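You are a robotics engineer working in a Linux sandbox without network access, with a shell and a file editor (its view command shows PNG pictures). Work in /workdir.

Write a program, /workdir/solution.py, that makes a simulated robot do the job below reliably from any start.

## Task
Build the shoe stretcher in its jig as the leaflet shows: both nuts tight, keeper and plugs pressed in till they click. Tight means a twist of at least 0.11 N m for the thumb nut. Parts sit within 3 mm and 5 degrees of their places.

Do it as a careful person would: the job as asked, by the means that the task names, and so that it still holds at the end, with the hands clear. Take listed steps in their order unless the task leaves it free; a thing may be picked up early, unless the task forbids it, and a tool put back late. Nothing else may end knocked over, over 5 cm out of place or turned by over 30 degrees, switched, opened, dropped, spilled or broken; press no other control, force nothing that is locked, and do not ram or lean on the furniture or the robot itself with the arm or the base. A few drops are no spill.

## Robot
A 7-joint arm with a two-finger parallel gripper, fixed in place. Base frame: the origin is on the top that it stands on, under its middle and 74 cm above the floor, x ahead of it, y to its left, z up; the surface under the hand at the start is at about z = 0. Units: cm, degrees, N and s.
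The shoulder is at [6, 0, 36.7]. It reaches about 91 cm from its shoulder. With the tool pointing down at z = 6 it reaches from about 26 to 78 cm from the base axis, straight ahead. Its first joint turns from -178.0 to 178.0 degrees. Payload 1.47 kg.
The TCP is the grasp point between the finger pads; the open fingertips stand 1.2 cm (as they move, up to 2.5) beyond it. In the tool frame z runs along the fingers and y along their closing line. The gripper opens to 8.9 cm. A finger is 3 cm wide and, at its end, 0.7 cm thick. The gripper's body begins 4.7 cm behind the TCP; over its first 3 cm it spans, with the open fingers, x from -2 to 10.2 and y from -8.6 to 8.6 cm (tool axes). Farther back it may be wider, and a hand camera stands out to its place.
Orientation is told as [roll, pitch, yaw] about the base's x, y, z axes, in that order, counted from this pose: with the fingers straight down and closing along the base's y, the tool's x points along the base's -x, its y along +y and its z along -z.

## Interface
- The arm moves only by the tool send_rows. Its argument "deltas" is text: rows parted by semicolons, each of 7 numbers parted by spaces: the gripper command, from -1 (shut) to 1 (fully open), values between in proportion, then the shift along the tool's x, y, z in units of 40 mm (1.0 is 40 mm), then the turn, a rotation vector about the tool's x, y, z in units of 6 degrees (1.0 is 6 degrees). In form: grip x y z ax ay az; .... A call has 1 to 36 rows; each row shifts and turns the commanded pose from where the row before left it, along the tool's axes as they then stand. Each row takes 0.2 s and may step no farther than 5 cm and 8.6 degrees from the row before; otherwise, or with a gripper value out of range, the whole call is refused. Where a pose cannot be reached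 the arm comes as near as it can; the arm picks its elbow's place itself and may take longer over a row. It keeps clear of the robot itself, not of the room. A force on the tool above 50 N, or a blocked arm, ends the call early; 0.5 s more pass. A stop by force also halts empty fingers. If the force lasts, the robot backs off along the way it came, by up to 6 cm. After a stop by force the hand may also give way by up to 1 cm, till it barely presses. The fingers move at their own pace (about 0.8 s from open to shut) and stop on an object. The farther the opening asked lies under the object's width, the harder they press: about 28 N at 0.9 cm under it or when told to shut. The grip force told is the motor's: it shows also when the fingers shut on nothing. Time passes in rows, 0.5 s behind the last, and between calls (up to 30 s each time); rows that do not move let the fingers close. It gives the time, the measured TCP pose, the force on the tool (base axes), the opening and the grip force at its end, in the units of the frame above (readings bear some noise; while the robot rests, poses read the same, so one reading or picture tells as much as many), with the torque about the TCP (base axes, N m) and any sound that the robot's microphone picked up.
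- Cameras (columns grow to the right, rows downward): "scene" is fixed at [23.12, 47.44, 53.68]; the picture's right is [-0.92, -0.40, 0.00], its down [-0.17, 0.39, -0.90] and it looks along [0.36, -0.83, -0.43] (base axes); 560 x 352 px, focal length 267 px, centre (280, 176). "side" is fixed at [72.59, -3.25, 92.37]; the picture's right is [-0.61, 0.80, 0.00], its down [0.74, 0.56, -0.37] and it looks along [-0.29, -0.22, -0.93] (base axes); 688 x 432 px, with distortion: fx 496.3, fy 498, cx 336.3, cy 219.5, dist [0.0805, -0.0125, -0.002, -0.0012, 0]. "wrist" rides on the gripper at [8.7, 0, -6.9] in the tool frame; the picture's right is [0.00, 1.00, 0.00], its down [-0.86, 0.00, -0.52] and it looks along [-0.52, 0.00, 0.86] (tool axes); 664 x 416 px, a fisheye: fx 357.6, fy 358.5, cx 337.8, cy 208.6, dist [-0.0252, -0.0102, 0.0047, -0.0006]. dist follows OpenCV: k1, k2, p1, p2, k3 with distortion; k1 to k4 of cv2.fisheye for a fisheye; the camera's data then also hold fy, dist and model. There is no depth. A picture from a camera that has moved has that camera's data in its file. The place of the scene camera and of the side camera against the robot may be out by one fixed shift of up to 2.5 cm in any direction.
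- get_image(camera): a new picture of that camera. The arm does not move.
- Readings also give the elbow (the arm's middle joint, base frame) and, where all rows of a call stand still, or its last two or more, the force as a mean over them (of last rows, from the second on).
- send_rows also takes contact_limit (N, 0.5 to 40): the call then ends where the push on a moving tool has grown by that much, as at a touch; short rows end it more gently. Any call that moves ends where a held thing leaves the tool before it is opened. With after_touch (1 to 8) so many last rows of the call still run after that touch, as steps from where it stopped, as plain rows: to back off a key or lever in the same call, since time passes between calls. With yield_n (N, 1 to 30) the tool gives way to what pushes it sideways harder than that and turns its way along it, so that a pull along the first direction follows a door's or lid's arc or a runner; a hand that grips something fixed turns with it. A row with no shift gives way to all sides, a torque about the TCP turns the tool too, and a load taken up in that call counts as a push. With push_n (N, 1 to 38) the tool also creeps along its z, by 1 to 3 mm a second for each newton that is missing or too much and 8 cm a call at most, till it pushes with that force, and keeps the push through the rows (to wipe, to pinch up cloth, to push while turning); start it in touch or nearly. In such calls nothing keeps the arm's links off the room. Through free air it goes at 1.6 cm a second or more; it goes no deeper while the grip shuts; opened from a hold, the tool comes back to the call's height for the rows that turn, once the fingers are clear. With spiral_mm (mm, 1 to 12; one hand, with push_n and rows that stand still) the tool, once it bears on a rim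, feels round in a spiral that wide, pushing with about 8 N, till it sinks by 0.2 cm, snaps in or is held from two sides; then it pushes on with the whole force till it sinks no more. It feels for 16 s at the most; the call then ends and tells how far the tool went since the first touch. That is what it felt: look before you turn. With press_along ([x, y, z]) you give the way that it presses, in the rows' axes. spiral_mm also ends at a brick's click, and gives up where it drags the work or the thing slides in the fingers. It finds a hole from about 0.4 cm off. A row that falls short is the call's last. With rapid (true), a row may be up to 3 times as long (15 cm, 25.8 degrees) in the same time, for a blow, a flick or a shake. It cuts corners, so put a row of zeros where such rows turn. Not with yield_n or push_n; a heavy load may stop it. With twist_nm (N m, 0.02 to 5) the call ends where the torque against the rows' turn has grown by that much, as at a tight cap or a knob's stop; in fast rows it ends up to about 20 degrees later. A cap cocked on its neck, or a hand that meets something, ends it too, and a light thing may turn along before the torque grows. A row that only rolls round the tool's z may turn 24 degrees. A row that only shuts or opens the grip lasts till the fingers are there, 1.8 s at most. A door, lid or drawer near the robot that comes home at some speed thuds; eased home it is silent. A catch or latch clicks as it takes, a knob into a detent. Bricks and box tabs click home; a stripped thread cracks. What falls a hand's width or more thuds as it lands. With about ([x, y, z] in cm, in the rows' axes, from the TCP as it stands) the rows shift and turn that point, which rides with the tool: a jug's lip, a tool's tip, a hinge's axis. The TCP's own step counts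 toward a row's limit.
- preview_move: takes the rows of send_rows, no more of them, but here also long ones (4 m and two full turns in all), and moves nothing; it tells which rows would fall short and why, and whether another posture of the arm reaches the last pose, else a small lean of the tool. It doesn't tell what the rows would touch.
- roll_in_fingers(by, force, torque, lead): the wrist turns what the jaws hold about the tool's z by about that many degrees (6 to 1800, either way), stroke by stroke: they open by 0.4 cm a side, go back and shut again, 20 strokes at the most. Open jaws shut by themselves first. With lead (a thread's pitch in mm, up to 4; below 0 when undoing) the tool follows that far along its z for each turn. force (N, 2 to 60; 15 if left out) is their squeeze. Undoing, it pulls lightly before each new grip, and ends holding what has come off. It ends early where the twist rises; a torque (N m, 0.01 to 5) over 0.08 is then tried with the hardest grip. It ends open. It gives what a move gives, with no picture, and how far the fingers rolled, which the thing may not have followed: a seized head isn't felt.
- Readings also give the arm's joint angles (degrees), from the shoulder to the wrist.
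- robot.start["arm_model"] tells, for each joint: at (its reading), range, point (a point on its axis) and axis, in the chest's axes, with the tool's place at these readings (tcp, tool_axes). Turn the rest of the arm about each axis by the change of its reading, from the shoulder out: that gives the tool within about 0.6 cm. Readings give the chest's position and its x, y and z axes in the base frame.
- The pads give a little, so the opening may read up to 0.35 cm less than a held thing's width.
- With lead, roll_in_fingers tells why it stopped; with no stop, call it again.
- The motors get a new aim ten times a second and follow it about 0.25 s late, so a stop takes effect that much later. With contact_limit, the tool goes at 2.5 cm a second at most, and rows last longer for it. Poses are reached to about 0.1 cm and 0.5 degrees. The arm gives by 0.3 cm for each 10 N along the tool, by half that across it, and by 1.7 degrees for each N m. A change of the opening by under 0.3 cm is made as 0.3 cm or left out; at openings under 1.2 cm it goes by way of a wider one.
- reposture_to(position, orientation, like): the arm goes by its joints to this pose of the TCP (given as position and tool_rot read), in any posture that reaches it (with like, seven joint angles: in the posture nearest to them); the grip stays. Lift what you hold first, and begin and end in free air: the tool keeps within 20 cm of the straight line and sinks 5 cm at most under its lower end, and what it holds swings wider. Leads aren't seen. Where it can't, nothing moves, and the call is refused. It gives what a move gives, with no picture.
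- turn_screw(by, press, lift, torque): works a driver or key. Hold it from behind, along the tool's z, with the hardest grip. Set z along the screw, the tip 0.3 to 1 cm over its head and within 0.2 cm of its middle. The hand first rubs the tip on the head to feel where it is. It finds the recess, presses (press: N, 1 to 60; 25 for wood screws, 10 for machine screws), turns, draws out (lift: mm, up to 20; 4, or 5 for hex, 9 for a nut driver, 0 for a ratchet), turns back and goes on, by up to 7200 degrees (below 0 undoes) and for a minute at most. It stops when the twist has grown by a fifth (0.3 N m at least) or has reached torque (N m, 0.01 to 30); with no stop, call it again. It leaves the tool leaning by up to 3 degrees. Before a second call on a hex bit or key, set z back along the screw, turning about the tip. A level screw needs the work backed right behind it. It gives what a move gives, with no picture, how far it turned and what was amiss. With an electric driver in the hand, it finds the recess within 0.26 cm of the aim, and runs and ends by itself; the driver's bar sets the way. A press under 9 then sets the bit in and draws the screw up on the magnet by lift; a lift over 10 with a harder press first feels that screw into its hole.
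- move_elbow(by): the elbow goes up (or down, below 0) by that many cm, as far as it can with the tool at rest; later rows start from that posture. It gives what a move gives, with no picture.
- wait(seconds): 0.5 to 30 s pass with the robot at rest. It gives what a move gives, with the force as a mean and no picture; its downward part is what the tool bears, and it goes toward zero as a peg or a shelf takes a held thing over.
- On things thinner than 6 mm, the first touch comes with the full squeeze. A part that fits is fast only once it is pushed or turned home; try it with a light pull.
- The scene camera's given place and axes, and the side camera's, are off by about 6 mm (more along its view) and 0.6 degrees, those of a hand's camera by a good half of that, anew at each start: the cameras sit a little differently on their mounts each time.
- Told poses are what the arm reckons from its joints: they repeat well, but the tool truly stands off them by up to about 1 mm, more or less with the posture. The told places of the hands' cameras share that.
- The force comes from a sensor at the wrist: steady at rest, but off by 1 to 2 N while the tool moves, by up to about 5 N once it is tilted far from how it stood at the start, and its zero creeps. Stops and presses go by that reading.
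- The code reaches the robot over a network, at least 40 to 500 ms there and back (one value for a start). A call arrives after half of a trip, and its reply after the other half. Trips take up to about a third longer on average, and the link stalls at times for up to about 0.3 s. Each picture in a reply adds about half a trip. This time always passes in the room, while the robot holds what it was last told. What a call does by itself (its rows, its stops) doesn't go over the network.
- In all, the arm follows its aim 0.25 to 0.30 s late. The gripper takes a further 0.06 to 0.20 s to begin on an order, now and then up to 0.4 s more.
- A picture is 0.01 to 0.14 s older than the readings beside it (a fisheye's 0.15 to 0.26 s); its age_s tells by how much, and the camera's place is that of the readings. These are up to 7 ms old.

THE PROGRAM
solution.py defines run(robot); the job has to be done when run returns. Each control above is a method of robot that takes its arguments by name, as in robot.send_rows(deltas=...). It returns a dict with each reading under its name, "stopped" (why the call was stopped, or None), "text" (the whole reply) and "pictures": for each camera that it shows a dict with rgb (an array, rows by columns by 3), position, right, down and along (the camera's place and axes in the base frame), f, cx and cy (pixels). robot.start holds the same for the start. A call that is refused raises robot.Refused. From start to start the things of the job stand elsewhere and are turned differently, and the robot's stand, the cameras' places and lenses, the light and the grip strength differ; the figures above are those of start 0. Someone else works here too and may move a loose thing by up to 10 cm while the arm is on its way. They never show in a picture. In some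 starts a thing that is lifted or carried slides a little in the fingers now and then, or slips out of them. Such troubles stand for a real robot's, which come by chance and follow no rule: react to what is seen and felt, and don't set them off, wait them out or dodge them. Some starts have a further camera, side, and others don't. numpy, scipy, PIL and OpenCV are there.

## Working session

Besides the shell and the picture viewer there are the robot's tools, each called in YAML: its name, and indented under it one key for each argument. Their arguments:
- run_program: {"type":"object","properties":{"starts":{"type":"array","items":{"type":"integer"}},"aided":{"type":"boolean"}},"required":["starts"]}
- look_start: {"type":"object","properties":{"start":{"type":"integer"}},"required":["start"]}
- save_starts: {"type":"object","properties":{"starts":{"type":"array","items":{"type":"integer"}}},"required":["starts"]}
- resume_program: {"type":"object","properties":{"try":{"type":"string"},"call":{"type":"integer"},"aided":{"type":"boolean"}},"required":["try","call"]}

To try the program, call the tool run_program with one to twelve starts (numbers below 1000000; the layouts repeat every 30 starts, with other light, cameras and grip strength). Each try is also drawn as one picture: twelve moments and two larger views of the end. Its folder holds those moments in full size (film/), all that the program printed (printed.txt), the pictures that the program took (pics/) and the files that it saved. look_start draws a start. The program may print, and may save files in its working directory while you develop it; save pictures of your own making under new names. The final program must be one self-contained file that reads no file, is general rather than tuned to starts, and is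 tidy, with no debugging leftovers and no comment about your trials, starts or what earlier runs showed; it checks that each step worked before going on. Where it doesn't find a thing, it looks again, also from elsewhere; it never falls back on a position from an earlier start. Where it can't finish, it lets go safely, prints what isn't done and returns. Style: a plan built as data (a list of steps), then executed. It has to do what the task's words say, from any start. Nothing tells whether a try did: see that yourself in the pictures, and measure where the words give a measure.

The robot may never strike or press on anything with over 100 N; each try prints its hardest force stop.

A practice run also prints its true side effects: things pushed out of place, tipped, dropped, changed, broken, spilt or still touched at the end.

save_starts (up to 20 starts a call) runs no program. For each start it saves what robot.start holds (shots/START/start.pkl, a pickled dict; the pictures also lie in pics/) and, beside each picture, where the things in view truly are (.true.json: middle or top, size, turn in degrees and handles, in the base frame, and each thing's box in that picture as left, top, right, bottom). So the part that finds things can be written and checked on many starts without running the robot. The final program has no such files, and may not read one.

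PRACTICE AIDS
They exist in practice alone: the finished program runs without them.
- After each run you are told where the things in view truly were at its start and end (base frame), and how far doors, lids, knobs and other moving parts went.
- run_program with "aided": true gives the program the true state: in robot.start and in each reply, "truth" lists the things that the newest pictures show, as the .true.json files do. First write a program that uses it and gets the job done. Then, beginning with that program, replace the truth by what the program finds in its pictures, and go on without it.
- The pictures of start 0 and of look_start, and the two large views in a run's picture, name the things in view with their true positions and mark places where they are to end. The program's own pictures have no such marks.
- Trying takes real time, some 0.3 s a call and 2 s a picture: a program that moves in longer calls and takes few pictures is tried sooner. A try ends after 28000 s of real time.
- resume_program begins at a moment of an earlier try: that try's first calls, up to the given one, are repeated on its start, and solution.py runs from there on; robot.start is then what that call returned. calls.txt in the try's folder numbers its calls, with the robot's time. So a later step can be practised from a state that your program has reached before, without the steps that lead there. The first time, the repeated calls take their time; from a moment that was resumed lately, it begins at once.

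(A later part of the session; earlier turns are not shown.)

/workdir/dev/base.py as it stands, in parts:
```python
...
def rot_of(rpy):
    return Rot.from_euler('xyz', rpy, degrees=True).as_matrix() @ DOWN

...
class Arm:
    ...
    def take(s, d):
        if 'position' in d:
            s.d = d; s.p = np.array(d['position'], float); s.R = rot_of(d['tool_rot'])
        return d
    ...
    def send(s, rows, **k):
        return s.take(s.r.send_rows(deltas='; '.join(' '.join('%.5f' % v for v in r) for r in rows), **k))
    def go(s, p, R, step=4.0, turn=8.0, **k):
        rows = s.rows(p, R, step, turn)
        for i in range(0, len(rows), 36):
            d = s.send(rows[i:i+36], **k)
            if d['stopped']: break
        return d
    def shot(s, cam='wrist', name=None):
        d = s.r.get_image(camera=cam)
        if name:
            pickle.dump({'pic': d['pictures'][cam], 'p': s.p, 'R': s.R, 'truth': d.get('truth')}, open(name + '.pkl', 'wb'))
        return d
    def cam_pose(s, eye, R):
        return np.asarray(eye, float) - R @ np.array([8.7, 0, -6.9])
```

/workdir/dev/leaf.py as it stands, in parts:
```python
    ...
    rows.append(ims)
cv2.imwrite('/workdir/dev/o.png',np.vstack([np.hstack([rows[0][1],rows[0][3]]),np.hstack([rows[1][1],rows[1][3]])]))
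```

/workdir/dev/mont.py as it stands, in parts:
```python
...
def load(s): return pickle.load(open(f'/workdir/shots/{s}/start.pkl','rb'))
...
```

run_program:
  starts: [21]
  aided: true

```text
start 21: the program ran to its end; ended at 85 s after 74 calls; force stops 0; side effects: none; picture: runs/004_start21/film.png
truly, at the start (base frame, cm): toe half middle [14.8, 27.5, 2.2], turned 53.0 degrees; toe half middle [8.7, 31.1, 2.2], turned 42.0 degrees; heel block middle [42.8, -6.1, 2.3], turned 125.0 degrees; spreader spindle middle [33.8, 18.5, 3.0], turned -48.0 degrees; toe link middle [47.7, 8.5, 1.9], turned -48.0 degrees; brass keeper middle [36.2, -12.6, 0.9], turned 130.0 degrees; thumb nut middle [43.7, 3.9, 1.3], turned -4.0 degrees; bunion plug middle [31.2, 8.3, 2.2], turned 175.0 degrees; bunion plug middle [29.9, 32.3, 1.8], turned 114.0 degrees; thumb nut middle [30.0, -9.1, 0.5], turned 124.0 degrees; bunion plug middle [9.8, 39.6, 1.0], turned 14.0 degrees; bunion plug middle [29.9, 1.6, 2.2], turned 142.0 degrees; sanding sleeve middle [56.8, -17.9, 2.5], turned -45.0 degrees; brass spacer middle [61.9, -10.3, 0.7], turned -45.0 degrees; rubber drum middle [61.5, -25.5, 2.5], turned -45.0 degrees; knurled nut middle [66.1, -15.9, 0.7], turned -45.0 degrees
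truly, at the end (base frame, cm): toe half middle [14.8, 27.5, 2.2], turned 53.0 degrees; toe half middle [8.7, 31.1, 2.2], turned 42.0 degrees; heel block middle [42.8, -6.1, 2.3], turned 125.0 degrees; spreader spindle middle [33.8, 18.5, 3.0], turned -48.0 degrees; toe link middle [47.7, 8.5, 1.9], turned -48.0 degrees; brass keeper middle [36.2, -12.6, 0.9], turned 130.0 degrees; thumb nut middle [43.7, 3.9, 1.3], turned -4.0 degrees; bunion plug middle [31.2, 8.3, 2.2], turned 175.0 degrees; bunion plug middle [29.9, 32.3, 1.8], turned 114.0 degrees; thumb nut middle [30.0, -9.1, 0.5], turned 124.0 degrees; bunion plug middle [9.8, 39.6, 1.0], turned 14.0 degrees; bunion plug middle [29.9, 1.6, 2.2], turned 142.0 degrees; parts board middle [41.6, 14.8, 1.3], turned -48.0 degrees; leaflet middle [53.5, 31.5, 13.3], turned -45.0 degrees
162.6, 32.8, 25.1, 168.5]
t1_2 [ 4.7 31.5 11.7] [7.8, 29.77, 12.36] [-1.1, -1.3, 65.4] None [16.3, -17.1, 80.5, 162.5, 38.7, 24.8, 175.1]
t1_3 [11.5 28.2 11.7] [11.54, 28.15, 11.71] [0.1, -14.2, 134.3] None [36.1, -7.1, 46.1, 166.5, 60.5, 18.8, 70.2]
h0_0 [46.1 -6.6  8.2] [46.19, -6.62, 8.27] [0.0, 26.1, -8.0] None [1.4, 32.7, -11.0, 115.7, 6.3, 58.4, 174.3]
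h0_1 [43.2 -6.2  9.1] [43.22, -6.13, 9.01] [0.2, 0.5, -7.9] None [3.3, 14.4, -11.2, 147.5, 9.1, 19.1, 171.7]
h0_2 [42.8 -4.9  9. ] [42.94, -5.43, 9.01] [-2.3, -7.9, -53.1] None [84.0, 75.3, -78.9, 144.0, 88.3, 63.5, 175.4]
h0_3 [42.1 -7.1  9. ] [41.98, -7.08, 8.96] [-0.1, -13.7, 52.2] None [70.5, 72.3, -81.9, 146.6, 98.0, 79.2, 50.7]
s0_0 [36.5 20.  12.9] [36.41, 20.02, 12.88] [0.4, 26.0, 28.5] None [103.4, 79.4, -86.0, 120.2, 64.9, 100.3, 135.5]
s0_1 [32.4 17.7 13.2] [32.44, 17.65, 13.2] [0.3, 0.1, 28.8] None [133.6, 27.0, -91.3, 156.2, 51.2, 36.0, 148.0]
s0_2 [31.3 21.7 12.5] [32.08, 18.82, 13.02] [-2.2, -3.8, 6.5] None [137.6, 28.8, -89.1, 157.3, 52.3, 31.7, 175.2]
s0_3 [33.7 14.5 12.5] [33.71, 14.42, 12.57] [0.2, -14.3, 88.7] None [146.3, 6.5, -118.1, 161.8, 53.3, 22.9, 69.9]
k0_0 [ 39.4 -13.7   6.8] [39.36, -13.72, 6.76] [0.0, 26.0, -19.3] None [36.2, 51.8, -58.8, 123.4, 45.9, 66.8, 143.9]
k0_1 [ 36.6 -12.7   7.7] [36.64, -12.81, 7.83] [-0.1, 0.1, -19.4] None [54.6, 35.1, -65.3, 150.4, 69.1, 33.9, 128.0]
l0_0 [51.   9.1  7.8] [51.06, 9.12, 7.8] [-0.3, 25.9, 9.6] None [54.2, 57.3, -52.6, 99.7, 42.1, 76.1, 153.8]
l0_1 [48.1  8.6  8.7] [48.1, 8.57, 8.7] [0.1, 0.4, 10.1] None [72.1, 40.2, -57.3, 132.1, 58.3, 39.9, 140.7]
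n0_0 [47.1  4.2  7.2] [47.11, 4.27, 7.19] [0.2, 25.7, 5.4] None [54.7, 52.9, -54.0, 111.8, 42.8, 70.3, 150.3]
n0_1 [44.1  3.9  8.1] [44.15, 3.89, 8.16] [0.0, 0.3, 5.1] None [72.9, 36.7, -59.8, 141.1, 62.1, 35.8, 136.8]
n1_0 [ 33.2 -10.1   6.4] [33.36, -10.03, 6.36] [-0.1, 26.2, -16.8] None [46.0, 44.7, -60.0, 138.0, 46.1, 58.9, 142.8]
n1_1 [30.4 -9.2  7.3] [30.46, -9.22, 7.34] [0.0, -0.1, -16.9] None [64.9, 23.8, -67.1, 163.1, 73.0, 22.8, 124.9]
p0_0 [34.5  9.2  8.1] [34.48, 9.1, 8.12] [0.3, 26.0, 15.2] None [82.7, 41.6, -62.2, 137.2, 44.1, 61.4, 148.1]
p0_1 [31.6  8.4  9. ] [31.7, 8.47, 8.98] [0.1, -0.1, 15.0] None [111.8, 21.6, -77.7, 163.7, 62.9, 23.8, 139.2]
p1_0 [32.2 34.8  7.7] [32.24, 34.83, 7.71] [0.1, 26.0, 47.5] None [96.5, 53.0, -51.3, 106.1, 41.5, 73.0, 156.1]
p1_1 [30.2 32.6  8.6] [30.17, 32.58, 8.61] [-0.2, -0.2, 46.8] None [115.7, 35.5, -56.6, 137.7, 57.4, 34.8, 146.0]
```

```bash
cd /workdir; cat > dev/mm.py <<'E'
import sys, pickle, numpy as np, cv2
# mm.py dir cols scale x0,y0,w,h names...
d, cols, sc, box = sys.argv[1], int(sys.argv[2]), float(sys.argv[3]), [int(v) for v in sys.argv[4].split(',')]
ims=[]
for n in sys.argv[5:]:
    if n.endswith('.png'): im=cv2.imread(f'{d}/{n}')
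    elif n.isdigit(): im=cv2.imread(f'{d}/pics/{int(n):03d}_wrist.png')
    else: im=pickle.load(open(f'{d}/{n}.pkl','rb'))['pic']['rgb'][:,:,::-1]
    x,y,w,h=box
    im=cv2.resize(np.ascontiguousarray(im[y:y+h,x:x+w]),None,fx=sc,fy=sc,interpolation=cv2.INTER_CUBIC if sc>1 else cv2.INTER_AREA)
    cv2.putText(im,n,(3,16),0,0.55,(0,255,255),1); ims.append(im)
while len(ims)%cols: ims.append(ims[0]*0)
cv2.imwrite('/workdir/dev/o.png',np.vstack([np.hstack(ims[i:i+cols]) for i in range(0,len(ims),cols)]))
E
python3 dev/mm.py runs/004_start21 3 1.3 120,20,440,380 t0_0 t0_1 t0_3 t1_0 t1_3 t0_2
```

```text
(no output)
```

View /workdir/dev/o.png

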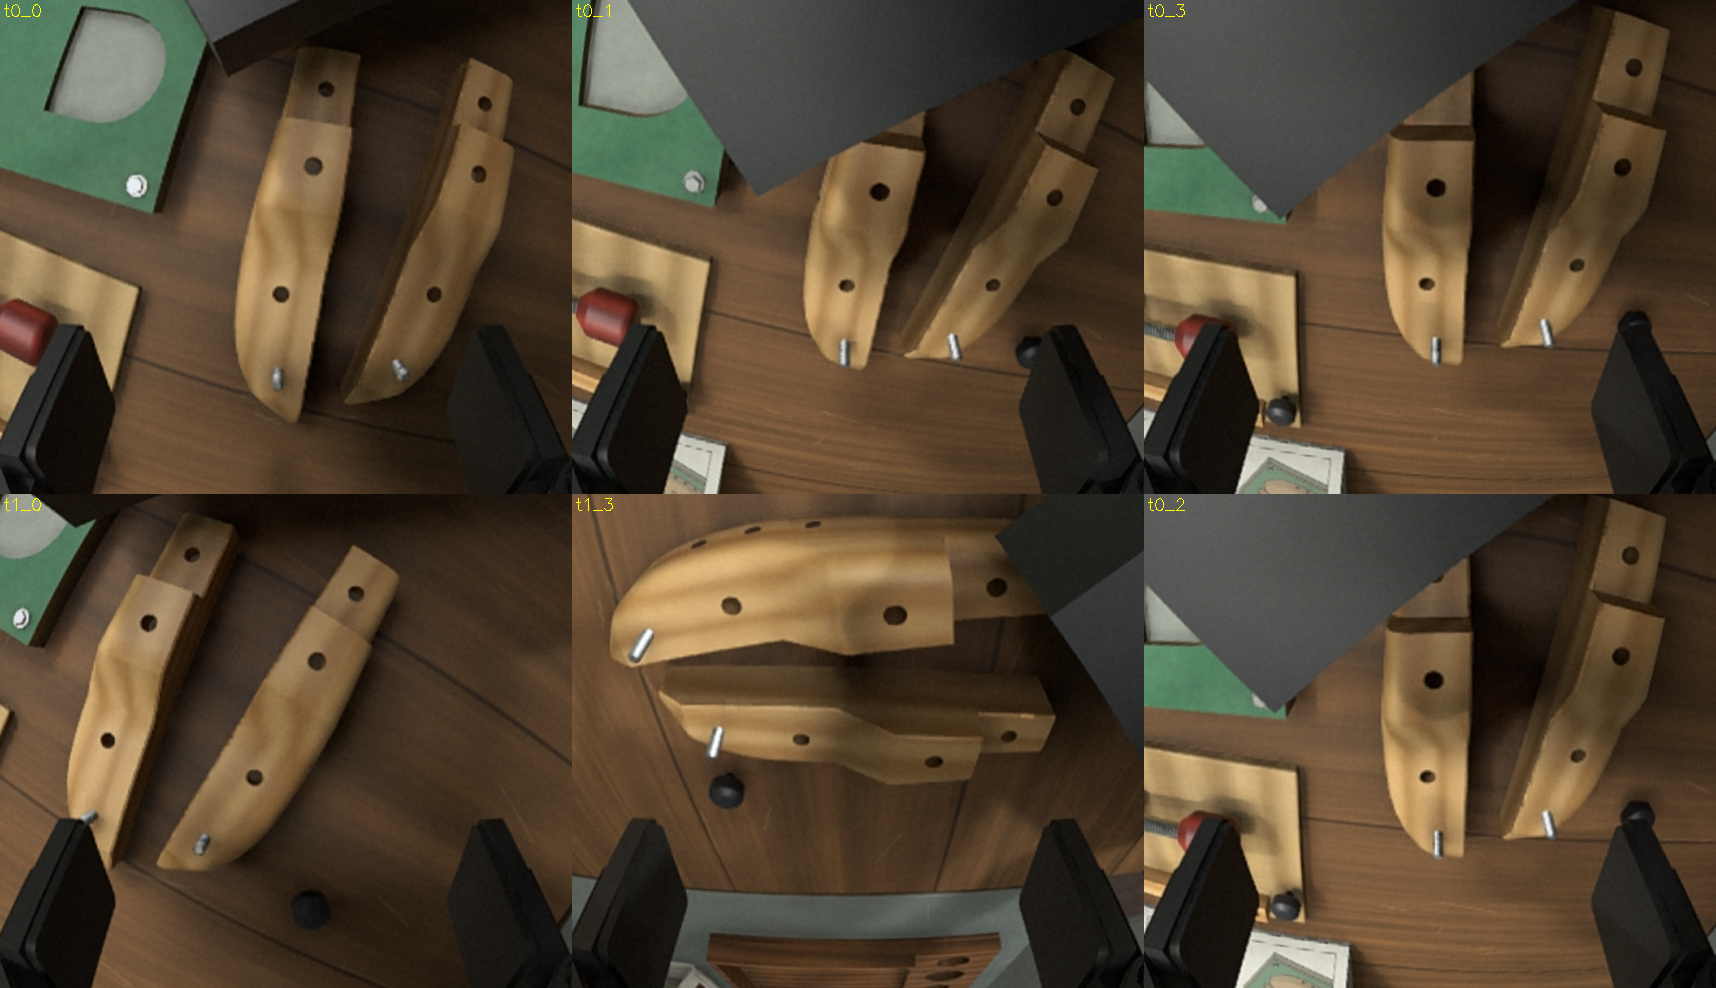

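```bash
cd /workdir; python3 dev/mm.py runs/004_start21 4 2.2 238,120,200,180 h0_0 h0_1 h0_3 k0_0 k0_1 l0_0 l0_1 n0_0 n0_1 n1_1 p0_1 p1_1; cp dev/o.png dev/o2.png;  python3 dev/mm.py runs/004_start21 2 1.3 0,0,664,416 s0_0 s0_1 s0_3 h0_2
```

```text
(no output)
```

View /workdir/dev/o2.png

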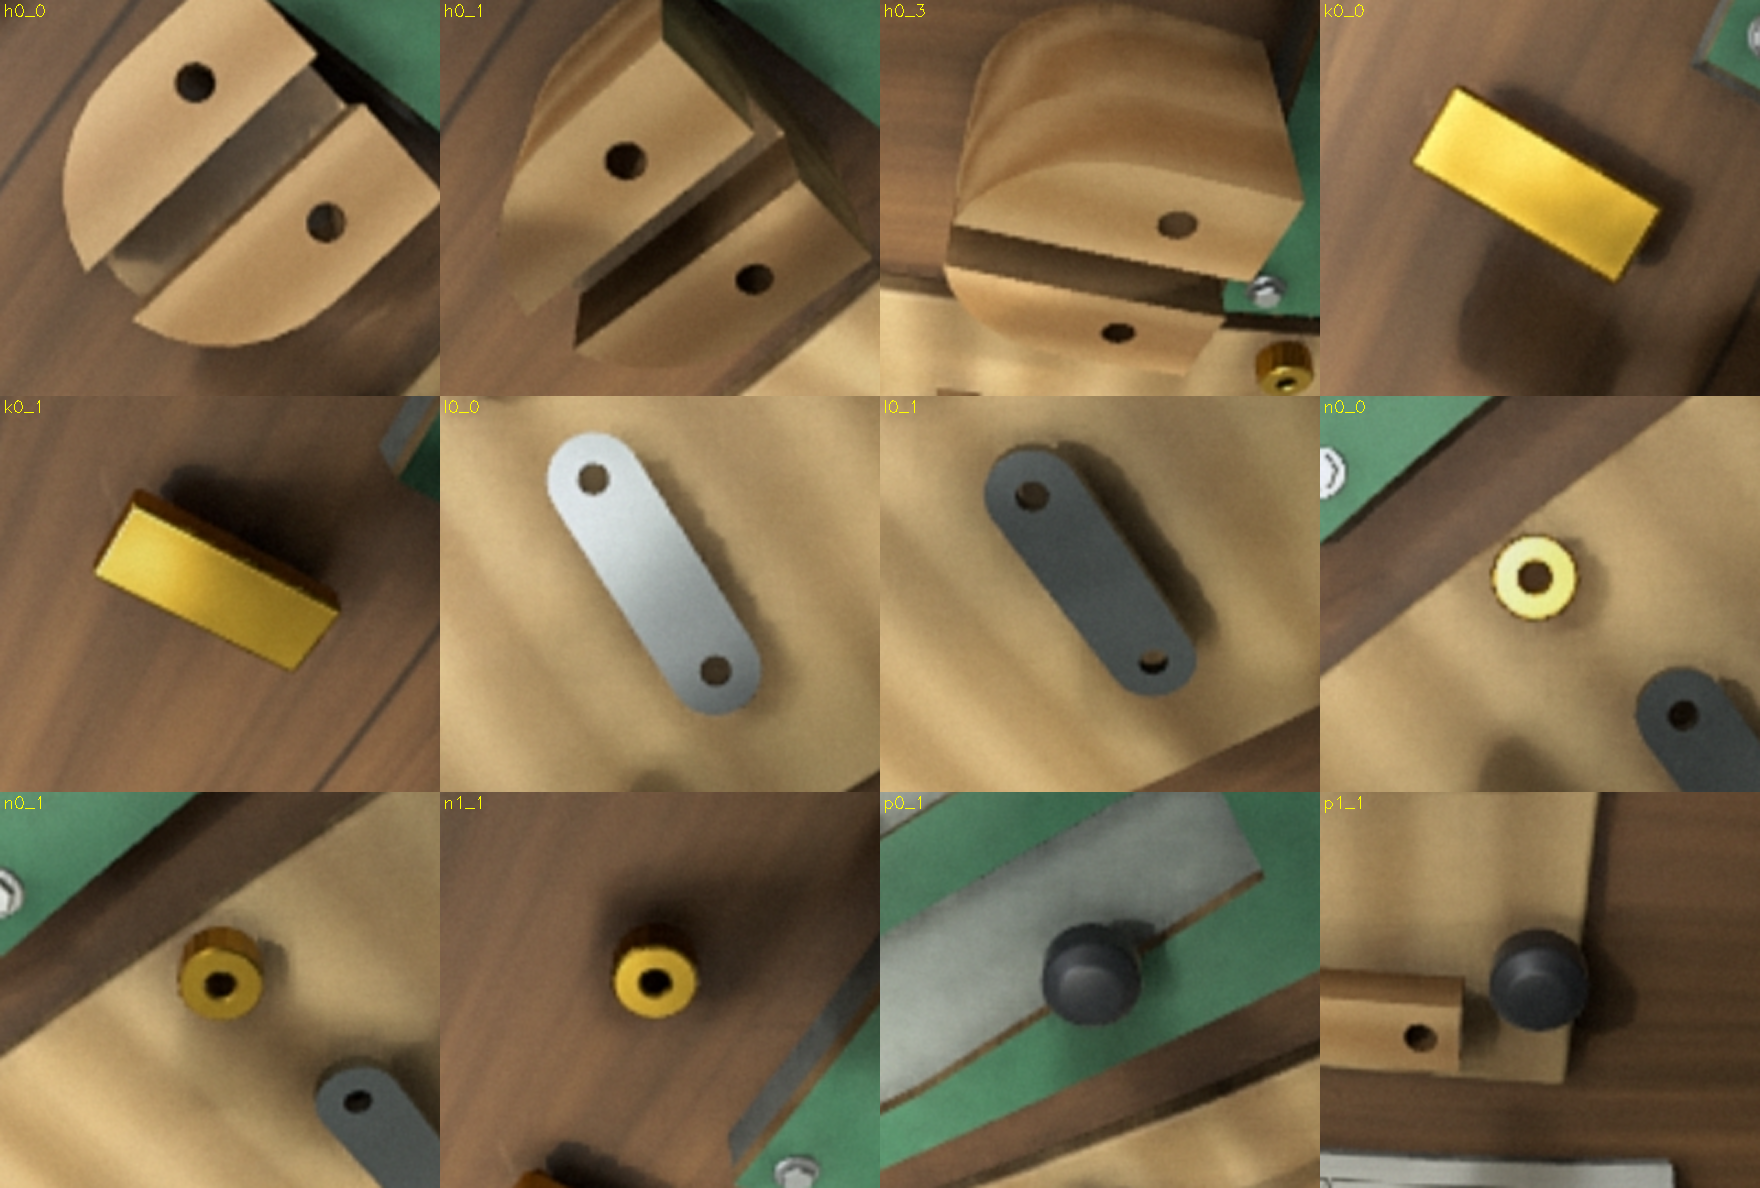

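View /workdir/dev/o.png

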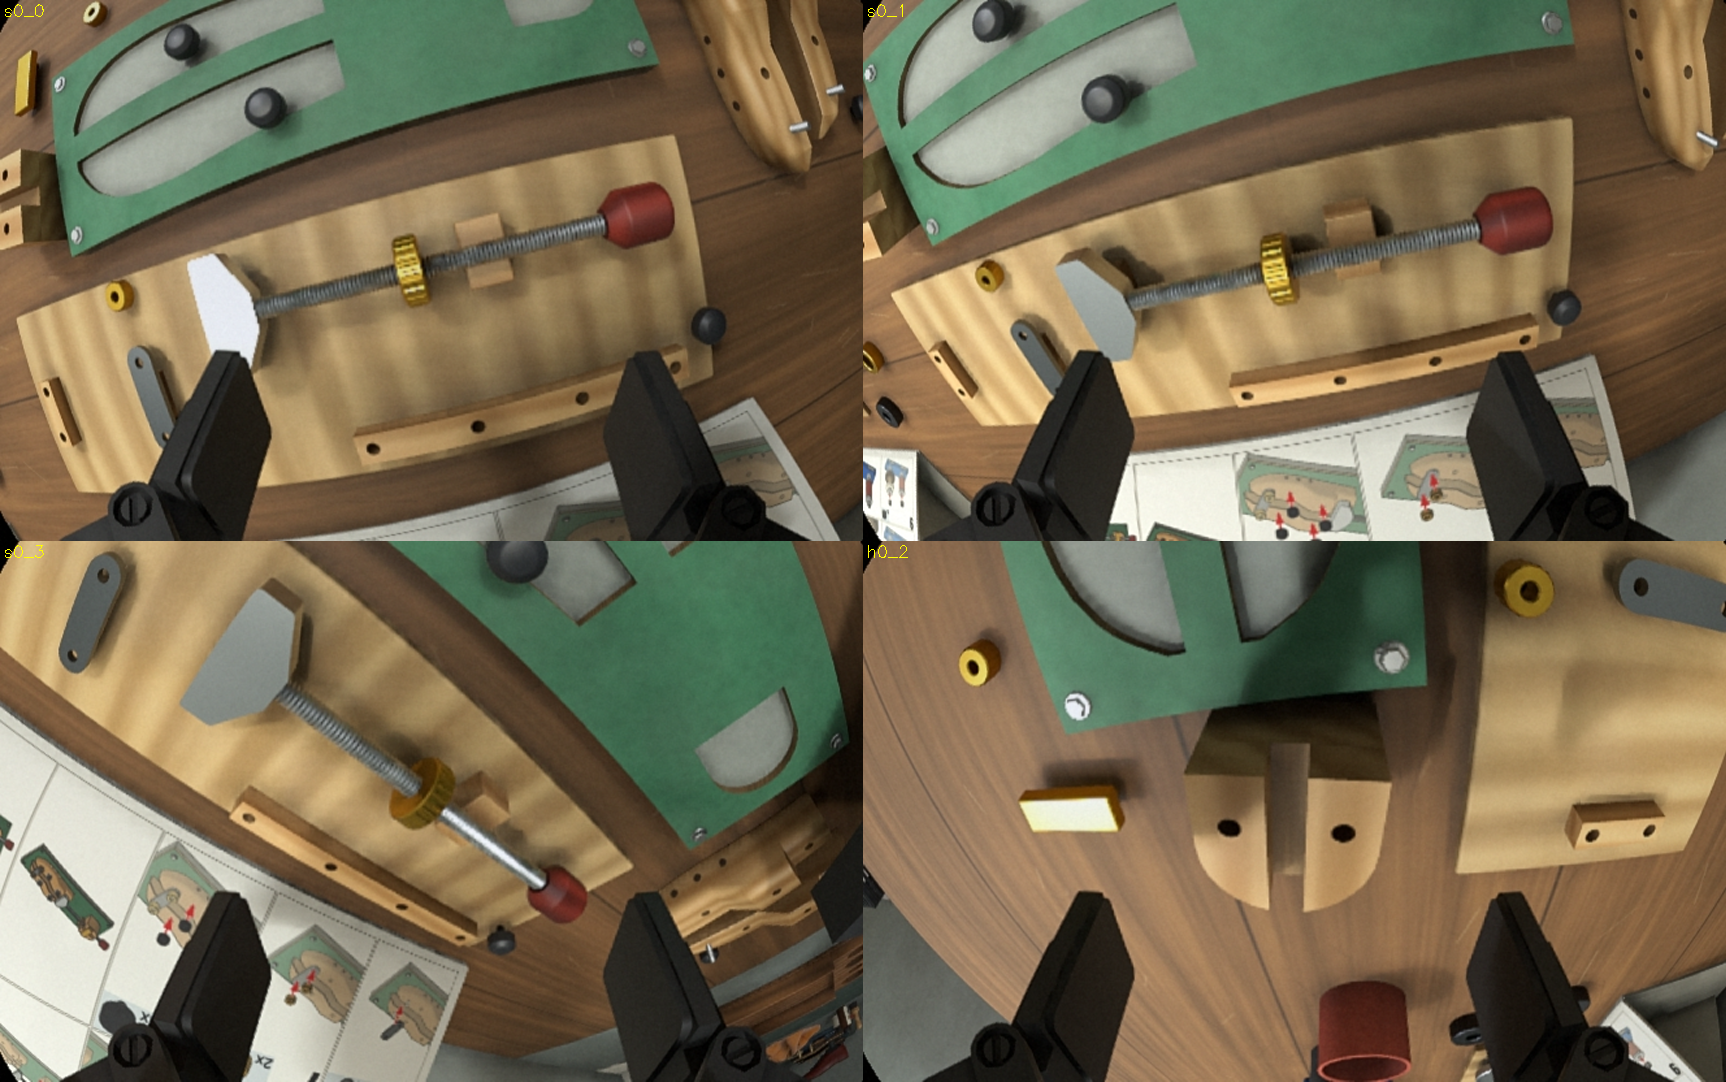

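```bash
cd /workdir; cat dev/base.py > solution.py; cat >> solution.py <<'E'

def run(robot):
    a = Arm(robot)
    def sh(tag, d): print(tag, d['clock'], d['position'], d['tool_rot'], d['ft_force'], d['width'], d['finger_force'], d['stopped'])
    R = rot_of([0, 0, 100])
    d = a.go([42, 10, 25], R); sh('go', d)
    for i in range(3): sh('zero', a.send([[1, 0, 0, 0, 0, 0, 0]]))
    sh('wait', a.take(robot.wait(seconds=1)))
    for i in range(6): sh('x+.03', a.send([[1, 0.03/4, 0, 0, 0, 0, 0]]))
    for i in range(6): sh('x-.03', a.send([[1, -0.03/4, 0, 0, 0, 0, 0]]))
    for i in range(4): sh('y+.1', a.send([[1, 0, 0.1/4, 0, 0, 0, 0]]))
    for i in range(4): sh('z+1', a.send([[1, 0, 0, 1/4, 0, 0, 0]]))
    for i in range(4): sh('ax+.2', a.send([[1, 0, 0, 0, 0.2/6, 0, 0]]))
    for k in range(3):
        t = np.array([42, 10, 25.]) + np.array([5, 7, -3]) * (k % 2)
        for i in range(4): sh('go %s' % t, a.go(t, R))
    for g in (0.5, 0, -0.5, -0.8, -1, 1): sh('grip %s' % g, a.send([[g, 0, 0, 0, 0, 0, 0]]))
    t=time.time(); x=np.random.rand(300,300)
    for i in range(100): x@x
    print('cpu', time.time()-t)
    import os; print(os.getcwd(), os.cpu_count(), os.path.exists('/workdir/dev/base.py'), time.time())
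    print(robot.preview_move(deltas='1 0 0 0 0 0 40'))
E
```

```text
(no output)
```

run_program:
  starts: [27,19]

```text
start 27: the program ran to its end; ended at 57 s after 48 calls; force stops 0; side effects: none; picture: runs/005_start27/film.png
truly, at the start (base frame, cm): toe half middle [68.4, 34.8, 2.2], turned -41.0 degrees; toe half middle [71.7, 45.6, 2.2], turned -62.0 degrees; heel block middle [29.9, -2.1, 2.3], turned 138.0 degrees; spreader spindle middle [59.5, 15.0, 3.0], turned -135.0 degrees; toe link middle [50.2, 0.7, 1.9], turned -135.0 degrees; brass keeper middle [25.0, 7.3, 0.9], turned -36.0 degrees; thumb nut middle [31.3, 16.5, 0.5], turned -50.0 degrees; bunion plug middle [78.6, 23.5, 0.8], turned -24.0 degrees; bunion plug middle [69.0, 13.1, 2.1], turned -135.0 degrees; thumb nut middle [62.2, 2.5, 0.9], turned 78.0 degrees; bunion plug middle [72.3, 21.5, 1.8], turned 50.0 degrees; bunion plug middle [55.4, 1.7, 1.8], turned -69.0 degrees
truly, at the end (base frame, cm): toe half middle [68.4, 34.8, 2.2], turned -41.0 degrees; toe half middle [71.7, 45.6, 2.2], turned -62.0 degrees; heel block middle [29.9, -2.1, 2.3], turned 138.0 degrees; spreader spindle middle [59.5, 15.0, 3.0], turned -135.0 degrees; toe link middle [50.2, 0.7, 1.9], turned -135.0 degrees; brass keeper middle [25.0, 7.3, 0.9], turned -36.0 degrees; thumb nut middle [31.3, 16.5, 0.5], turned -50.0 degrees; bunion plug middle [78.6, 23.5, 0.8], turned -24.0 degrees; bunion plug middle [69.0, 13.1, 2.1], turned -135.0 degrees; thumb nut middle [62.2, 2.5, 0.9], turned 78.0 degrees; bunion plug middle [72.3, 21.5, 1.8], turned 50.0 degrees; bunion plug middle [55.4, 1.7, 1.8], turned -69.0 degrees; parts board middle [56.2, 7.1, 1.3], turned -135.0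 degrees; sanding sleeve middle [24.5, -7.3, 2.5], turned -135.0 degrees; brass spacer middle [32.2, -12.4, 0.7], turned -135.0 degrees; rubber drum middle [17.0, -12.0, 2.5], turned -135.0 degrees
 16.07, 26.63] [0.0, 0.1, 82.4] [0.1, -0.7, 0.0] 8.88 0.1 None
z+1 26.6 [38.54, 16.07, 25.65] [0.1, 0.0, 82.4] [0.1, 0.0, -0.3] 8.88 0.0 None
z+1 27.8 [38.4, 16.14, 24.71] [0.0, 0.5, 81.9] [0.2, -0.5, -0.4] 8.88 0.1 None
z+1 28.8 [38.41, 16.14, 24.73] [-0.1, 0.5, 81.9] [0.1, -0.5, -0.4] 8.88 0.1 None
z+1 30.0 [38.28, 16.31, 23.8] [0.0, 0.6, 81.5] [0.3, -0.3, -0.4] 8.88 0.1 None
ax+.2 31.2 [38.29, 16.31, 23.81] [0.0, 0.6, 81.5] [0.3, -0.4, -0.3] 8.88 0.3 None
ax+.2 32.4 [38.28, 16.31, 23.8] [-0.5, 0.4, 81.5] [-0.1, -0.1, -0.3] 8.88 0.1 None
ax+.2 33.6 [38.28, 16.31, 23.8] [-0.5, 0.4, 81.5] [-0.1, 0.0, -0.4] 8.88 0.0 None
ax+.2 34.8 [38.28, 16.31, 23.8] [-0.5, 0.4, 81.5] [0.0, 0.0, -0.3] 8.88 0.0 None
go [42. 10. 25.] 35.8 [38.28, 16.31, 23.8] [-0.5, 0.4, 81.5] [-0.1, 0.1, -0.3] 8.88 0.0 None
go [42. 10. 25.] 36.9 [38.31, 16.21, 23.87] [-0.5, 0.4, 81.5] [-0.2, 0.0, -0.2] 8.88 0.0 None
go [42. 10. 25.] 37.9 [38.21, 16.21, 23.98] [-0.6, 0.9, 82.0] [0.0, 0.2, -0.4] 8.88 0.0 None
go [42. 10. 25.] 39.0 [38.24, 16.1, 23.98] [-0.6, 0.9, 82.0] [0.3, 0.1, -0.1] 8.88 0.1 None
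go [47. 17. 22.] 40.1 [38.21, 16.2, 24.09] [-0.6, 0.8, 82.0] [0.0, 0.0, -0.4] 8.88 0.1 None
go [47. 17. 22.] 41.1 [38.32, 16.24, 24.07] [-0.6, 0.9, 82.0] [-0.2, -0.1, -0.3] 8.88 0.1 None
go [47. 17. 22.] 42.2 [38.31, 16.32, 24.06] [-0.6, 0.9, 82.0] [0.1, -0.1, -0.2] 8.88 0.1 None
go [47. 17. 22.] 43.2 [38.4, 16.35, 24.07] [-0.7, 1.4, 82.0] [0.3, 0.1, -0.3] 8.88 0.1 None
go [42. 10. 25.] 44.4 [38.4, 16.36, 24.17] [-0.8, 1.3, 82.0] [0.2, 0.1, -0.3] 8.88 0.2 None
go [42. 10. 25.] 45.5 [38.3, 16.24, 24.25] [-0.8, 1.3, 82.5] [0.2, 0.1, -0.4] 8.88 0.0 None
go [42. 10. 25.] 46.5 [38.31, 16.24, 24.24] [-0.8, 1.3, 82.5] [0.3, 0.2, -0.4] 8.88 0.0 None
go [42. 10. 25.] 47.5 [38.3, 16.13, 24.38] [-0.8, 1.3, 82.5] [0.2, -0.1, -0.3] 8.88 0.0 None
grip 0.5 49.0 [38.3, 16.14, 24.37] [-0.9, 1.8, 82.5] [0.4, -0.1, -0.4] 6.67 0.1 None
grip 0 50.4 [38.3, 16.14, 24.37] [-0.9, 1.8, 82.5] [0.4, 0.0, -0.5] 4.39 0.0 None
grip -0.5 51.9 [38.3, 16.14, 24.37] [-0.9, 1.8, 82.5] [0.4, 0.0, -0.4] 2.21 0.0 None
grip -0.8 53.1 [38.3, 16.14, 24.36] [-0.9, 1.8, 82.5] [0.5, 0.0, -0.4] 0.79 0.0 None
grip -1 54.4 [38.3, 16.14, 24.36] [-0.9, 1.8, 82.5] [0.4, -0.1, -0.3] 0.0 22.6 None
grip 1 56.5 [38.3, 16.13, 24.35] [-0.9, 1.8, 82.5] [0.4, -0.1, -0.5] 8.88 0.0 None
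cpu 0.06586956977844238
/workdir/runs/005_start27 2 True 1798770124.0957785
{'stopped': None, 'text': 'every row is in reach', 'every row is in reach': '', 'pictures': {}}

start 19: the program ran to its end; ended at 51 s after 48 calls; force stops 0; side effects: none; picture: runs/005_start19/film.png
truly, at the start (base frame, cm): toe half middle [14.3, 29.6, 2.2], turned 96.0 degrees; toe half middle [5.6, 34.8, 2.2], turned 98.0 degrees; heel block middle [69.4, 48.1, 2.3], turned -137.0 degrees; spreader spindle middle [32.3, 36.5, 3.0], turned 0.0 degrees; toe link middle [49.0, 40.0, 1.9], turned 0.0 degrees; brass keeper middle [65.5, 32.8, 0.9], turned -129.0 degrees; thumb nut middle [47.9, 32.3, 0.9], turned 153.0 degrees; bunion plug middle [44.9, 43.6, 1.8], turned 110.0 degrees; bunion plug middle [53.2, 42.6, 1.8], turned 19.0 degrees; thumb nut middle [48.8, 10.9, 0.5], turned 151.0 degrees; bunion plug middle [57.1, 31.2, 1.0], turned -33.0 degrees; bunion plug middle [16.3, 44.1, 1.0], turned -162.0 degrees; leaflet middle [31.7, 57.9, 13.3], turned 0.0 degrees; parts board middle [40.3, 39.7, 1.3], turned 0.0 degrees
truly, at the end (base frame, cm): toe half middle [14.3, 29.6, 2.2], turned 96.0 degrees; toe half middle [5.6, 34.8, 2.2], turned 98.0 degrees; heel block middle [69.4, 48.1, 2.3], turned -137.0 degrees; spreader spindle middle [32.3, 36.5, 3.0], turned 0.0 degrees; toe link middle [49.0, 40.0, 1.9], turned 0.0 degrees; brass keeper middle [65.5, 32.8, 0.9], turned -129.0 degrees; thumb nut middle [47.9, 32.3, 0.9], turned 153.0 degrees; bunion plug middle [44.9, 43.6, 1.8], turned 110.0 degrees; bunion plug middle [53.2, 42.6, 1.8], turned 19.0 degrees; thumb nut middle [48.8, 10.9, 0.5], turned 151.0 degrees; bunion plug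 middle [57.1, 31.2, 1.0], turned -33.0 degrees; bunion plug middle [16.3, 44.1, 1.0], turned -162.0 degrees; parts board middle [40.3, 39.7, 1.3], turned 0.0 degrees; sanding sleeve middle [72.8, 27.5, 2.5], turned 0.0 degrees
6.6, 14.38, 24.9] [0.1, 0.0, 81.8] [-0.3, -0.1, 0.1] 8.87 0.1 None
z+1 24.1 [36.63, 14.43, 23.95] [0.1, -0.1, 81.7] [0.0, 0.1, 0.0] 8.87 0.1 None
z+1 25.1 [36.57, 14.52, 23.62] [0.1, -0.1, 81.7] [0.1, 0.3, 0.1] 8.87 0.0 None
z+1 26.2 [36.48, 14.57, 22.7] [0.1, 0.6, 81.2] [-0.1, 0.0, 0.1] 8.87 0.1 None
z+1 27.1 [36.48, 14.58, 22.7] [0.1, 0.6, 81.2] [0.0, 0.1, -0.1] 8.87 0.0 None
ax+.2 28.1 [36.48, 14.58, 22.71] [0.1, 0.6, 81.2] [0.0, 0.0, 0.1] 8.87 0.1 None
ax+.2 29.0 [36.48, 14.57, 22.7] [-0.3, 0.2, 81.2] [-0.2, 0.0, -0.1] 8.87 0.0 None
ax+.2 30.0 [36.46, 14.58, 22.69] [-0.7, 0.6, 81.2] [-0.2, -0.1, 0.0] 8.87 0.1 None
ax+.2 30.9 [36.46, 14.58, 22.7] [-0.6, 0.5, 81.2] [-0.2, 0.1, 0.0] 8.87 0.2 None
go [42. 10. 25.] 31.9 [36.46, 14.58, 22.7] [-0.6, 0.5, 81.2] [-0.1, 0.1, 0.0] 8.87 0.0 None
go [42. 10. 25.] 32.8 [36.45, 14.6, 22.78] [-0.7, 0.5, 81.2] [-0.2, 0.0, 0.0] 8.87 0.0 None
go [42. 10. 25.] 33.8 [36.47, 14.6, 22.89] [-0.6, 0.5, 81.2] [-0.1, 0.1, 0.1] 8.87 0.0 None
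go [42. 10. 25.] 34.8 [36.47, 14.58, 22.97] [-1.0, 0.9, 81.7] [0.1, 0.0, -0.1] 8.87 0.2 None
go [47. 17. 22.] 35.7 [36.56, 14.65, 22.97] [-1.0, 0.9, 81.7] [0.0, 0.0, -0.1] 8.87 0.0 None
go [47. 17. 22.] 36.6 [36.7, 14.73, 23.08] [-0.7, 1.2, 81.7] [0.0, -0.1, -0.2] 8.87 0.0 None
go [47. 17. 22.] 37.6 [36.76, 14.81, 23.05] [-0.7, 1.2, 81.7] [-0.1, 0.2, 0.0] 8.87 0.1 None
go [47. 17. 22.] 38.6 [36.83, 14.88, 23.03] [-0.7, 1.2, 81.7] [-0.1, 0.0, 0.0] 8.87 0.1 None
go [42. 10. 25.] 39.5 [36.84, 14.86, 23.13] [-0.7, 1.2, 82.2] [-0.1, 0.2, 0.0] 8.87 0.0 None
go [42. 10. 25.] 40.5 [36.85, 14.88, 23.29] [-0.7, 1.2, 82.2] [-0.1, 0.2, -0.1] 8.87 0.0 None
go [42. 10. 25.] 41.4 [36.86, 14.87, 23.36] [-0.7, 1.2, 82.2] [-0.3, 0.3, 0.0] 8.87 0.0 None
go [42. 10. 25.] 42.4 [36.84, 14.86, 23.47] [-0.7, 2.0, 82.2] [-0.1, 0.3, 0.0] 8.87 0.1 None
grip 0.5 43.7 [36.84, 14.86, 23.47] [-0.7, 1.9, 82.2] [-0.1, 0.2, 0.0] 6.67 0.1 None
grip 0 45.1 [36.84, 14.86, 23.46] [-0.7, 1.9, 82.2] [-0.2, 0.2, -0.1] 4.41 0.0 None
grip -0.5 46.5 [36.84, 14.86, 23.46] [-0.7, 1.9, 82.2] [-0.1, 0.2, 0.0] 2.2 0.1 None
grip -0.8 47.8 [36.84, 14.86, 23.46] [-0.7, 1.9, 82.2] [-0.2, 0.2, 0.0] 0.81 0.1 None
grip -1 49.0 [36.84, 14.86, 23.45] [-0.7, 1.9, 82.2] [-0.2, 0.1, 0.1] 0.0 22.3 None
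grip 1 50.7 [36.84, 14.86, 23.44] [-0.7, 1.9, 82.2] [-0.1, 0.2, 0.0] 8.87 0.0 None
cpu 0.07253527641296387
/workdir/runs/005_start19 2 True 1798770122.0531206
{'stopped': None, 'text': 'every row is in reach', 'every row is in reach': '', 'pictures': {}}
```

```bash
cd /workdir; ls runs; cat runs/*_start27/printed.txt | cut -c1-400; tail -3 runs/*_start19/printed.txt | cut -c1-200
```

```text
003_start5
004_start21
005_start19
005_start27
go 3.3 [38.97, 16.08, 26.54] [0.2, -0.2, 82.8] [0.4, -0.2, -0.1] 8.88 0.0 None
zero 4.4 [38.97, 16.05, 26.65] [0.1, 0.1, 82.4] [0.1, -0.2, -0.3] 8.88 0.0 None
zero 5.4 [38.97, 16.04, 26.64] [0.1, 0.0, 82.4] [0.0, -0.2, -0.3] 8.88 0.0 None
zero 6.5 [38.97, 16.04, 26.64] [0.1, 0.0, 82.4] [0.1, -0.1, -0.3] 8.88 0.0 None
wait 8.4 [38.97, 16.04, 26.64] [0.1, 0.0, 82.4] [0.1, -0.2, -0.3] 8.88 0.1 None
x+.03 9.5 [38.97, 16.04, 26.64] [0.1, 0.0, 82.4] [0.1, -0.2, -0.3] 8.88 0.0 None
x+.03 10.7 [38.98, 15.93, 26.65] [0.1, 0.0, 82.4] [0.1, -0.1, 0.1] 8.88 0.0 None
x+.03 11.7 [38.98, 15.93, 26.65] [0.1, 0.0, 82.4] [0.2, -0.1, 0.0] 8.88 0.0 None
x+.03 12.8 [38.98, 15.93, 26.65] [0.1, 0.0, 82.4] [0.2, -0.1, 0.1] 8.88 0.0 None
x+.03 13.8 [38.98, 15.93, 26.65] [0.1, 0.0, 82.4] [0.1, -0.1, 0.0] 8.88 0.1 None
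x+.03 14.9 [38.91, 15.8, 26.66] [0.1, 0.0, 82.4] [0.3, -0.2, 0.2] 8.88 0.0 None
x-.03 15.9 [38.91, 15.81, 26.66] [0.1, 0.0, 82.4] [0.3, -0.3, 0.1] 8.88 0.0 None
x-.03 16.9 [38.99, 15.93, 26.66] [0.1, 0.1, 82.4] [0.4, 0.0, 0.1] 8.88 0.1 None
x-.03 18.0 [38.99, 15.92, 26.66] [0.1, 0.0, 82.4] [0.4, -0.1, 0.1] 8.88 0.1 None
x-.03 19.0 [38.99, 15.92, 26.66] [0.1, 0.0, 82.4] [0.4, 0.0, 0.0] 8.88 0.0 None
x-.03 20.1 [38.99, 15.92, 26.66] [0.1, 0.0, 82.4] [0.4, -0.1, 0.0] 8.88 0.0 None
x-.03 21.1 [38.97, 16.03, 26.64] [0.1, 0.1, 82.4] [0.3, 0.1, 0.1] 8.88 0.0 None
y+.1 22.1 [38.88, 15.99, 26.62] [0.1, 0.0, 82.4] [0.0, 0.1, -0.2] 8.88 0.0 None
y+.1 23.2 [38.78, 15.99, 26.65] [0.1, 0.1, 82.4] [0.4, -0.1, -0.1] 8.88 0.0 None
y+.1 24.3 [38.67, 16.06, 26.63] [0.1, 0.1, 82.4] [0.5, 0.1, -0.1] 8.88 0.1 None
y+.1 25.4 [38.6, 16.07, 26.63] [0.0, 0.1, 82.4] [0.1, -0.7, 0.0] 8.88 0.1 None
z+1 26.6 [38.54, 16.07, 25.65] [0.1, 0.0, 82.4] [0.1, 0.0, -0.3] 8.88 0.0 None
z+1 27.8 [38.4, 16.14, 24.71] [0.0, 0.5, 81.9] [0.2, -0.5, -0.4] 8.88 0.1 None
z+1 28.8 [38.41, 16.14, 24.73] [-0.1, 0.5, 81.9] [0.1, -0.5, -0.4] 8.88 0.1 None
z+1 30.0 [38.28, 16.31, 23.8] [0.0, 0.6, 81.5] [0.3, -0.3, -0.4] 8.88 0.1 None
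ax+.2 31.2 [38.29, 16.31, 23.81] [0.0, 0.6, 81.5] [0.3, -0.4, -0.3] 8.88 0.3 None
ax+.2 32.4 [38.28, 16.31, 23.8] [-0.5, 0.4, 81.5] [-0.1, -0.1, -0.3] 8.88 0.1 None
ax+.2 33.6 [38.28, 16.31, 23.8] [-0.5, 0.4, 81.5] [-0.1, 0.0, -0.4] 8.88 0.0 None
ax+.2 34.8 [38.28, 16.31, 23.8] [-0.5, 0.4, 81.5] [0.0, 0.0, -0.3] 8.88 0.0 None
go [42. 10. 25.] 35.8 [38.28, 16.31, 23.8] [-0.5, 0.4, 81.5] [-0.1, 0.1, -0.3] 8.88 0.0 None
go [42. 10. 25.] 36.9 [38.31, 16.21, 23.87] [-0.5, 0.4, 81.5] [-0.2, 0.0, -0.2] 8.88 0.0 None
go [42. 10. 25.] 37.9 [38.21, 16.21, 23.98] [-0.6, 0.9, 82.0] [0.0, 0.2, -0.4] 8.88 0.0 None
go [42. 10. 25.] 39.0 [38.24, 16.1, 23.98] [-0.6, 0.9, 82.0] [0.3, 0.1, -0.1] 8.88 0.1 None
go [47. 17. 22.] 40.1 [38.21, 16.2, 24.09] [-0.6, 0.8, 82.0] [0.0, 0.0, -0.4] 8.88 0.1 None
go [47. 17. 22.] 41.1 [38.32, 16.24, 24.07] [-0.6, 0.9, 82.0] [-0.2, -0.1, -0.3] 8.88 0.1 None
go [47. 17. 22.] 42.2 [38.31, 16.32, 24.06] [-0.6, 0.9, 82.0] [0.1, -0.1, -0.2] 8.88 0.1 None
go [47. 17. 22.] 43.2 [38.4, 16.35, 24.07] [-0.7, 1.4, 82.0] [0.3, 0.1, -0.3] 8.88 0.1 None
go [42. 10. 25.] 44.4 [38.4, 16.36, 24.17] [-0.8, 1.3, 82.0] [0.2, 0.1, -0.3] 8.88 0.2 None
go [42. 10. 25.] 45.5 [38.3, 16.24, 24.25] [-0.8, 1.3, 82.5] [0.2, 0.1, -0.4] 8.88 0.0 None
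go [42. 10. 25.] 46.5 [38.31, 16.24, 24.24] [-0.8, 1.3, 82.5] [0.3, 0.2, -0.4] 8.88 0.0 None
go [42. 10. 25.] 47.5 [38.3, 16.13, 24.38] [-0.8, 1.3, 82.5] [0.2, -0.1, -0.3] 8.88 0.0 None
grip 0.5 49.0 [38.3, 16.14, 24.37] [-0.9, 1.8, 82.5] [0.4, -0.1, -0.4] 6.67 0.1 None
grip 0 50.4 [38.3, 16.14, 24.37] [-0.9, 1.8, 82.5] [0.4, 0.0, -0.5] 4.39 0.0 None
grip -0.5 51.9 [38.3, 16.14, 24.37] [-0.9, 1.8, 82.5] [0.4, 0.0, -0.4] 2.21 0.0 None
grip -0.8 53.1 [38.3, 16.14, 24.36] [-0.9, 1.8, 82.5] [0.5, 0.0, -0.4] 0.79 0.0 None
grip -1 54.4 [38.3, 16.14, 24.36] [-0.9, 1.8, 82.5] [0.4, -0.1, -0.3] 0.0 22.6 None
grip 1 56.5 [38.3, 16.13, 24.35] [-0.9, 1.8, 82.5] [0.4, -0.1, -0.5] 8.88 0.0 None
cpu 0.06586956977844238
/workdir/runs/005_start27 2 True 1798770124.0957785
{'stopped': None, 'text': 'every row is in reach', 'every row is in reach': '', 'pictures': {}}
cpu 0.07253527641296387
/workdir/runs/005_start19 2 True 1798770122.0531206
{'stopped': None, 'text': 'every row is in reach', 'every row is in reach': '', 'pictures': {}}
```

```bash
cd /workdir; cat dev/base.py > solution.py; cat >> solution.py <<'E'

def run(robot):
    a = Arm(robot); f = open('log.txt', 'w')
    def sh(tag, d): print(tag, d['position'], d['tool_rot'], d['stopped'], file=f)
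    a.go([40, 20, 30], rot_of([0, 0, -80]))
    R = rot_of([0, 0, -160])
    d = a.go([42, 10, 25], R); sh('go', d)
    for i in range(2): sh('zero', a.send([[1, 0, 0, 0, 0, 0, 0]]))
    for i in range(5): sh('x+.03', a.send([[1, 0.03/4, 0, 0, 0, 0, 0]]))
    for i in range(3): sh('y+.12', a.send([[1, 0, 0.12/4, 0, 0, 0, 0]]))
    for i in range(3): sh('y+.15', a.send([[1, 0, 0.15/4, 0, 0, 0, 0]]))
    for i in range(3): sh('y-.25', a.send([[1, 0, -0.25/4, 0, 0, 0, 0]]))
    for i in range(3): sh('z+.5', a.send([[1, 0, 0, .5/4, 0, 0, 0]]))
    for i in range(3): sh('z+1', a.send([[1, 0, 0, 1/4, 0, 0, 0]]))
    for i in range(3): sh('z-2', a.send([[1, 0, 0, -2/4, 0, 0, 0]]))
    for i in range(3): sh('x4x2', a.send([[1, 1, 0, 0, 0, 0, 0]]*2+[[1, -1, 0, 0, 0, 0, 0]]*2))
    for i in range(4): sh('ax+.2', a.send([[1, 0, 0, 0, 0.2/6, 0, 0]]))
    for i in range(3): sh('az+5', a.send([[1, 0, 0, 0, 0, 0, 5/6]]))
    for i in range(3): sh('z+.3 cl', a.send([[1, 0, 0, .3/4, 0, 0, 0]], contact_limit=5))
    # jig views
    c = np.array([48.0, 16.5, 1.2]); ax = np.array([-0.707, -0.707, 0]); k = 0
    for az, tilt, dist, off in [(-160, 0, 32, 0), (-160, 31, 28, 0), (-160, 10, 18, 8), (-160, 10, 18, -8), (-90, 10, 20, -8), (-90, 10, 20, 8), (-90, 31, 30, 0), (-20, 10, 30, 0), (-20, 31, 18, 6), (-20, 31, 18, -8), (-90, 45, 22, 0), (-160, 50, 22, 0), (-225, 31, 22, 5), (-225, 10, 22, -5), (-300, 10, 24, 0), (-300, 40, 24, 0)]:
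        R = rot_of([0, 31.1 - tilt, az]); along = R @ np.array([-0.5166, 0, 0.8563])
        d = a.go(a.cam_pose(c + off * ax - dist * along, R), R); a.shot(name=f'j{k}'); sh(f'j{k} %s' % d['joint angles'], d); k += 1
    for g in (0.5, 0, -0.5, -1):
        a.grip = g; a.send([[g, 0, 0, 0, 0, 0, 0]]); a.shot(name=f'g{g}'); print('w', a.d['width'], file=f)
    f.close()
E
```

```text
(no output)
```

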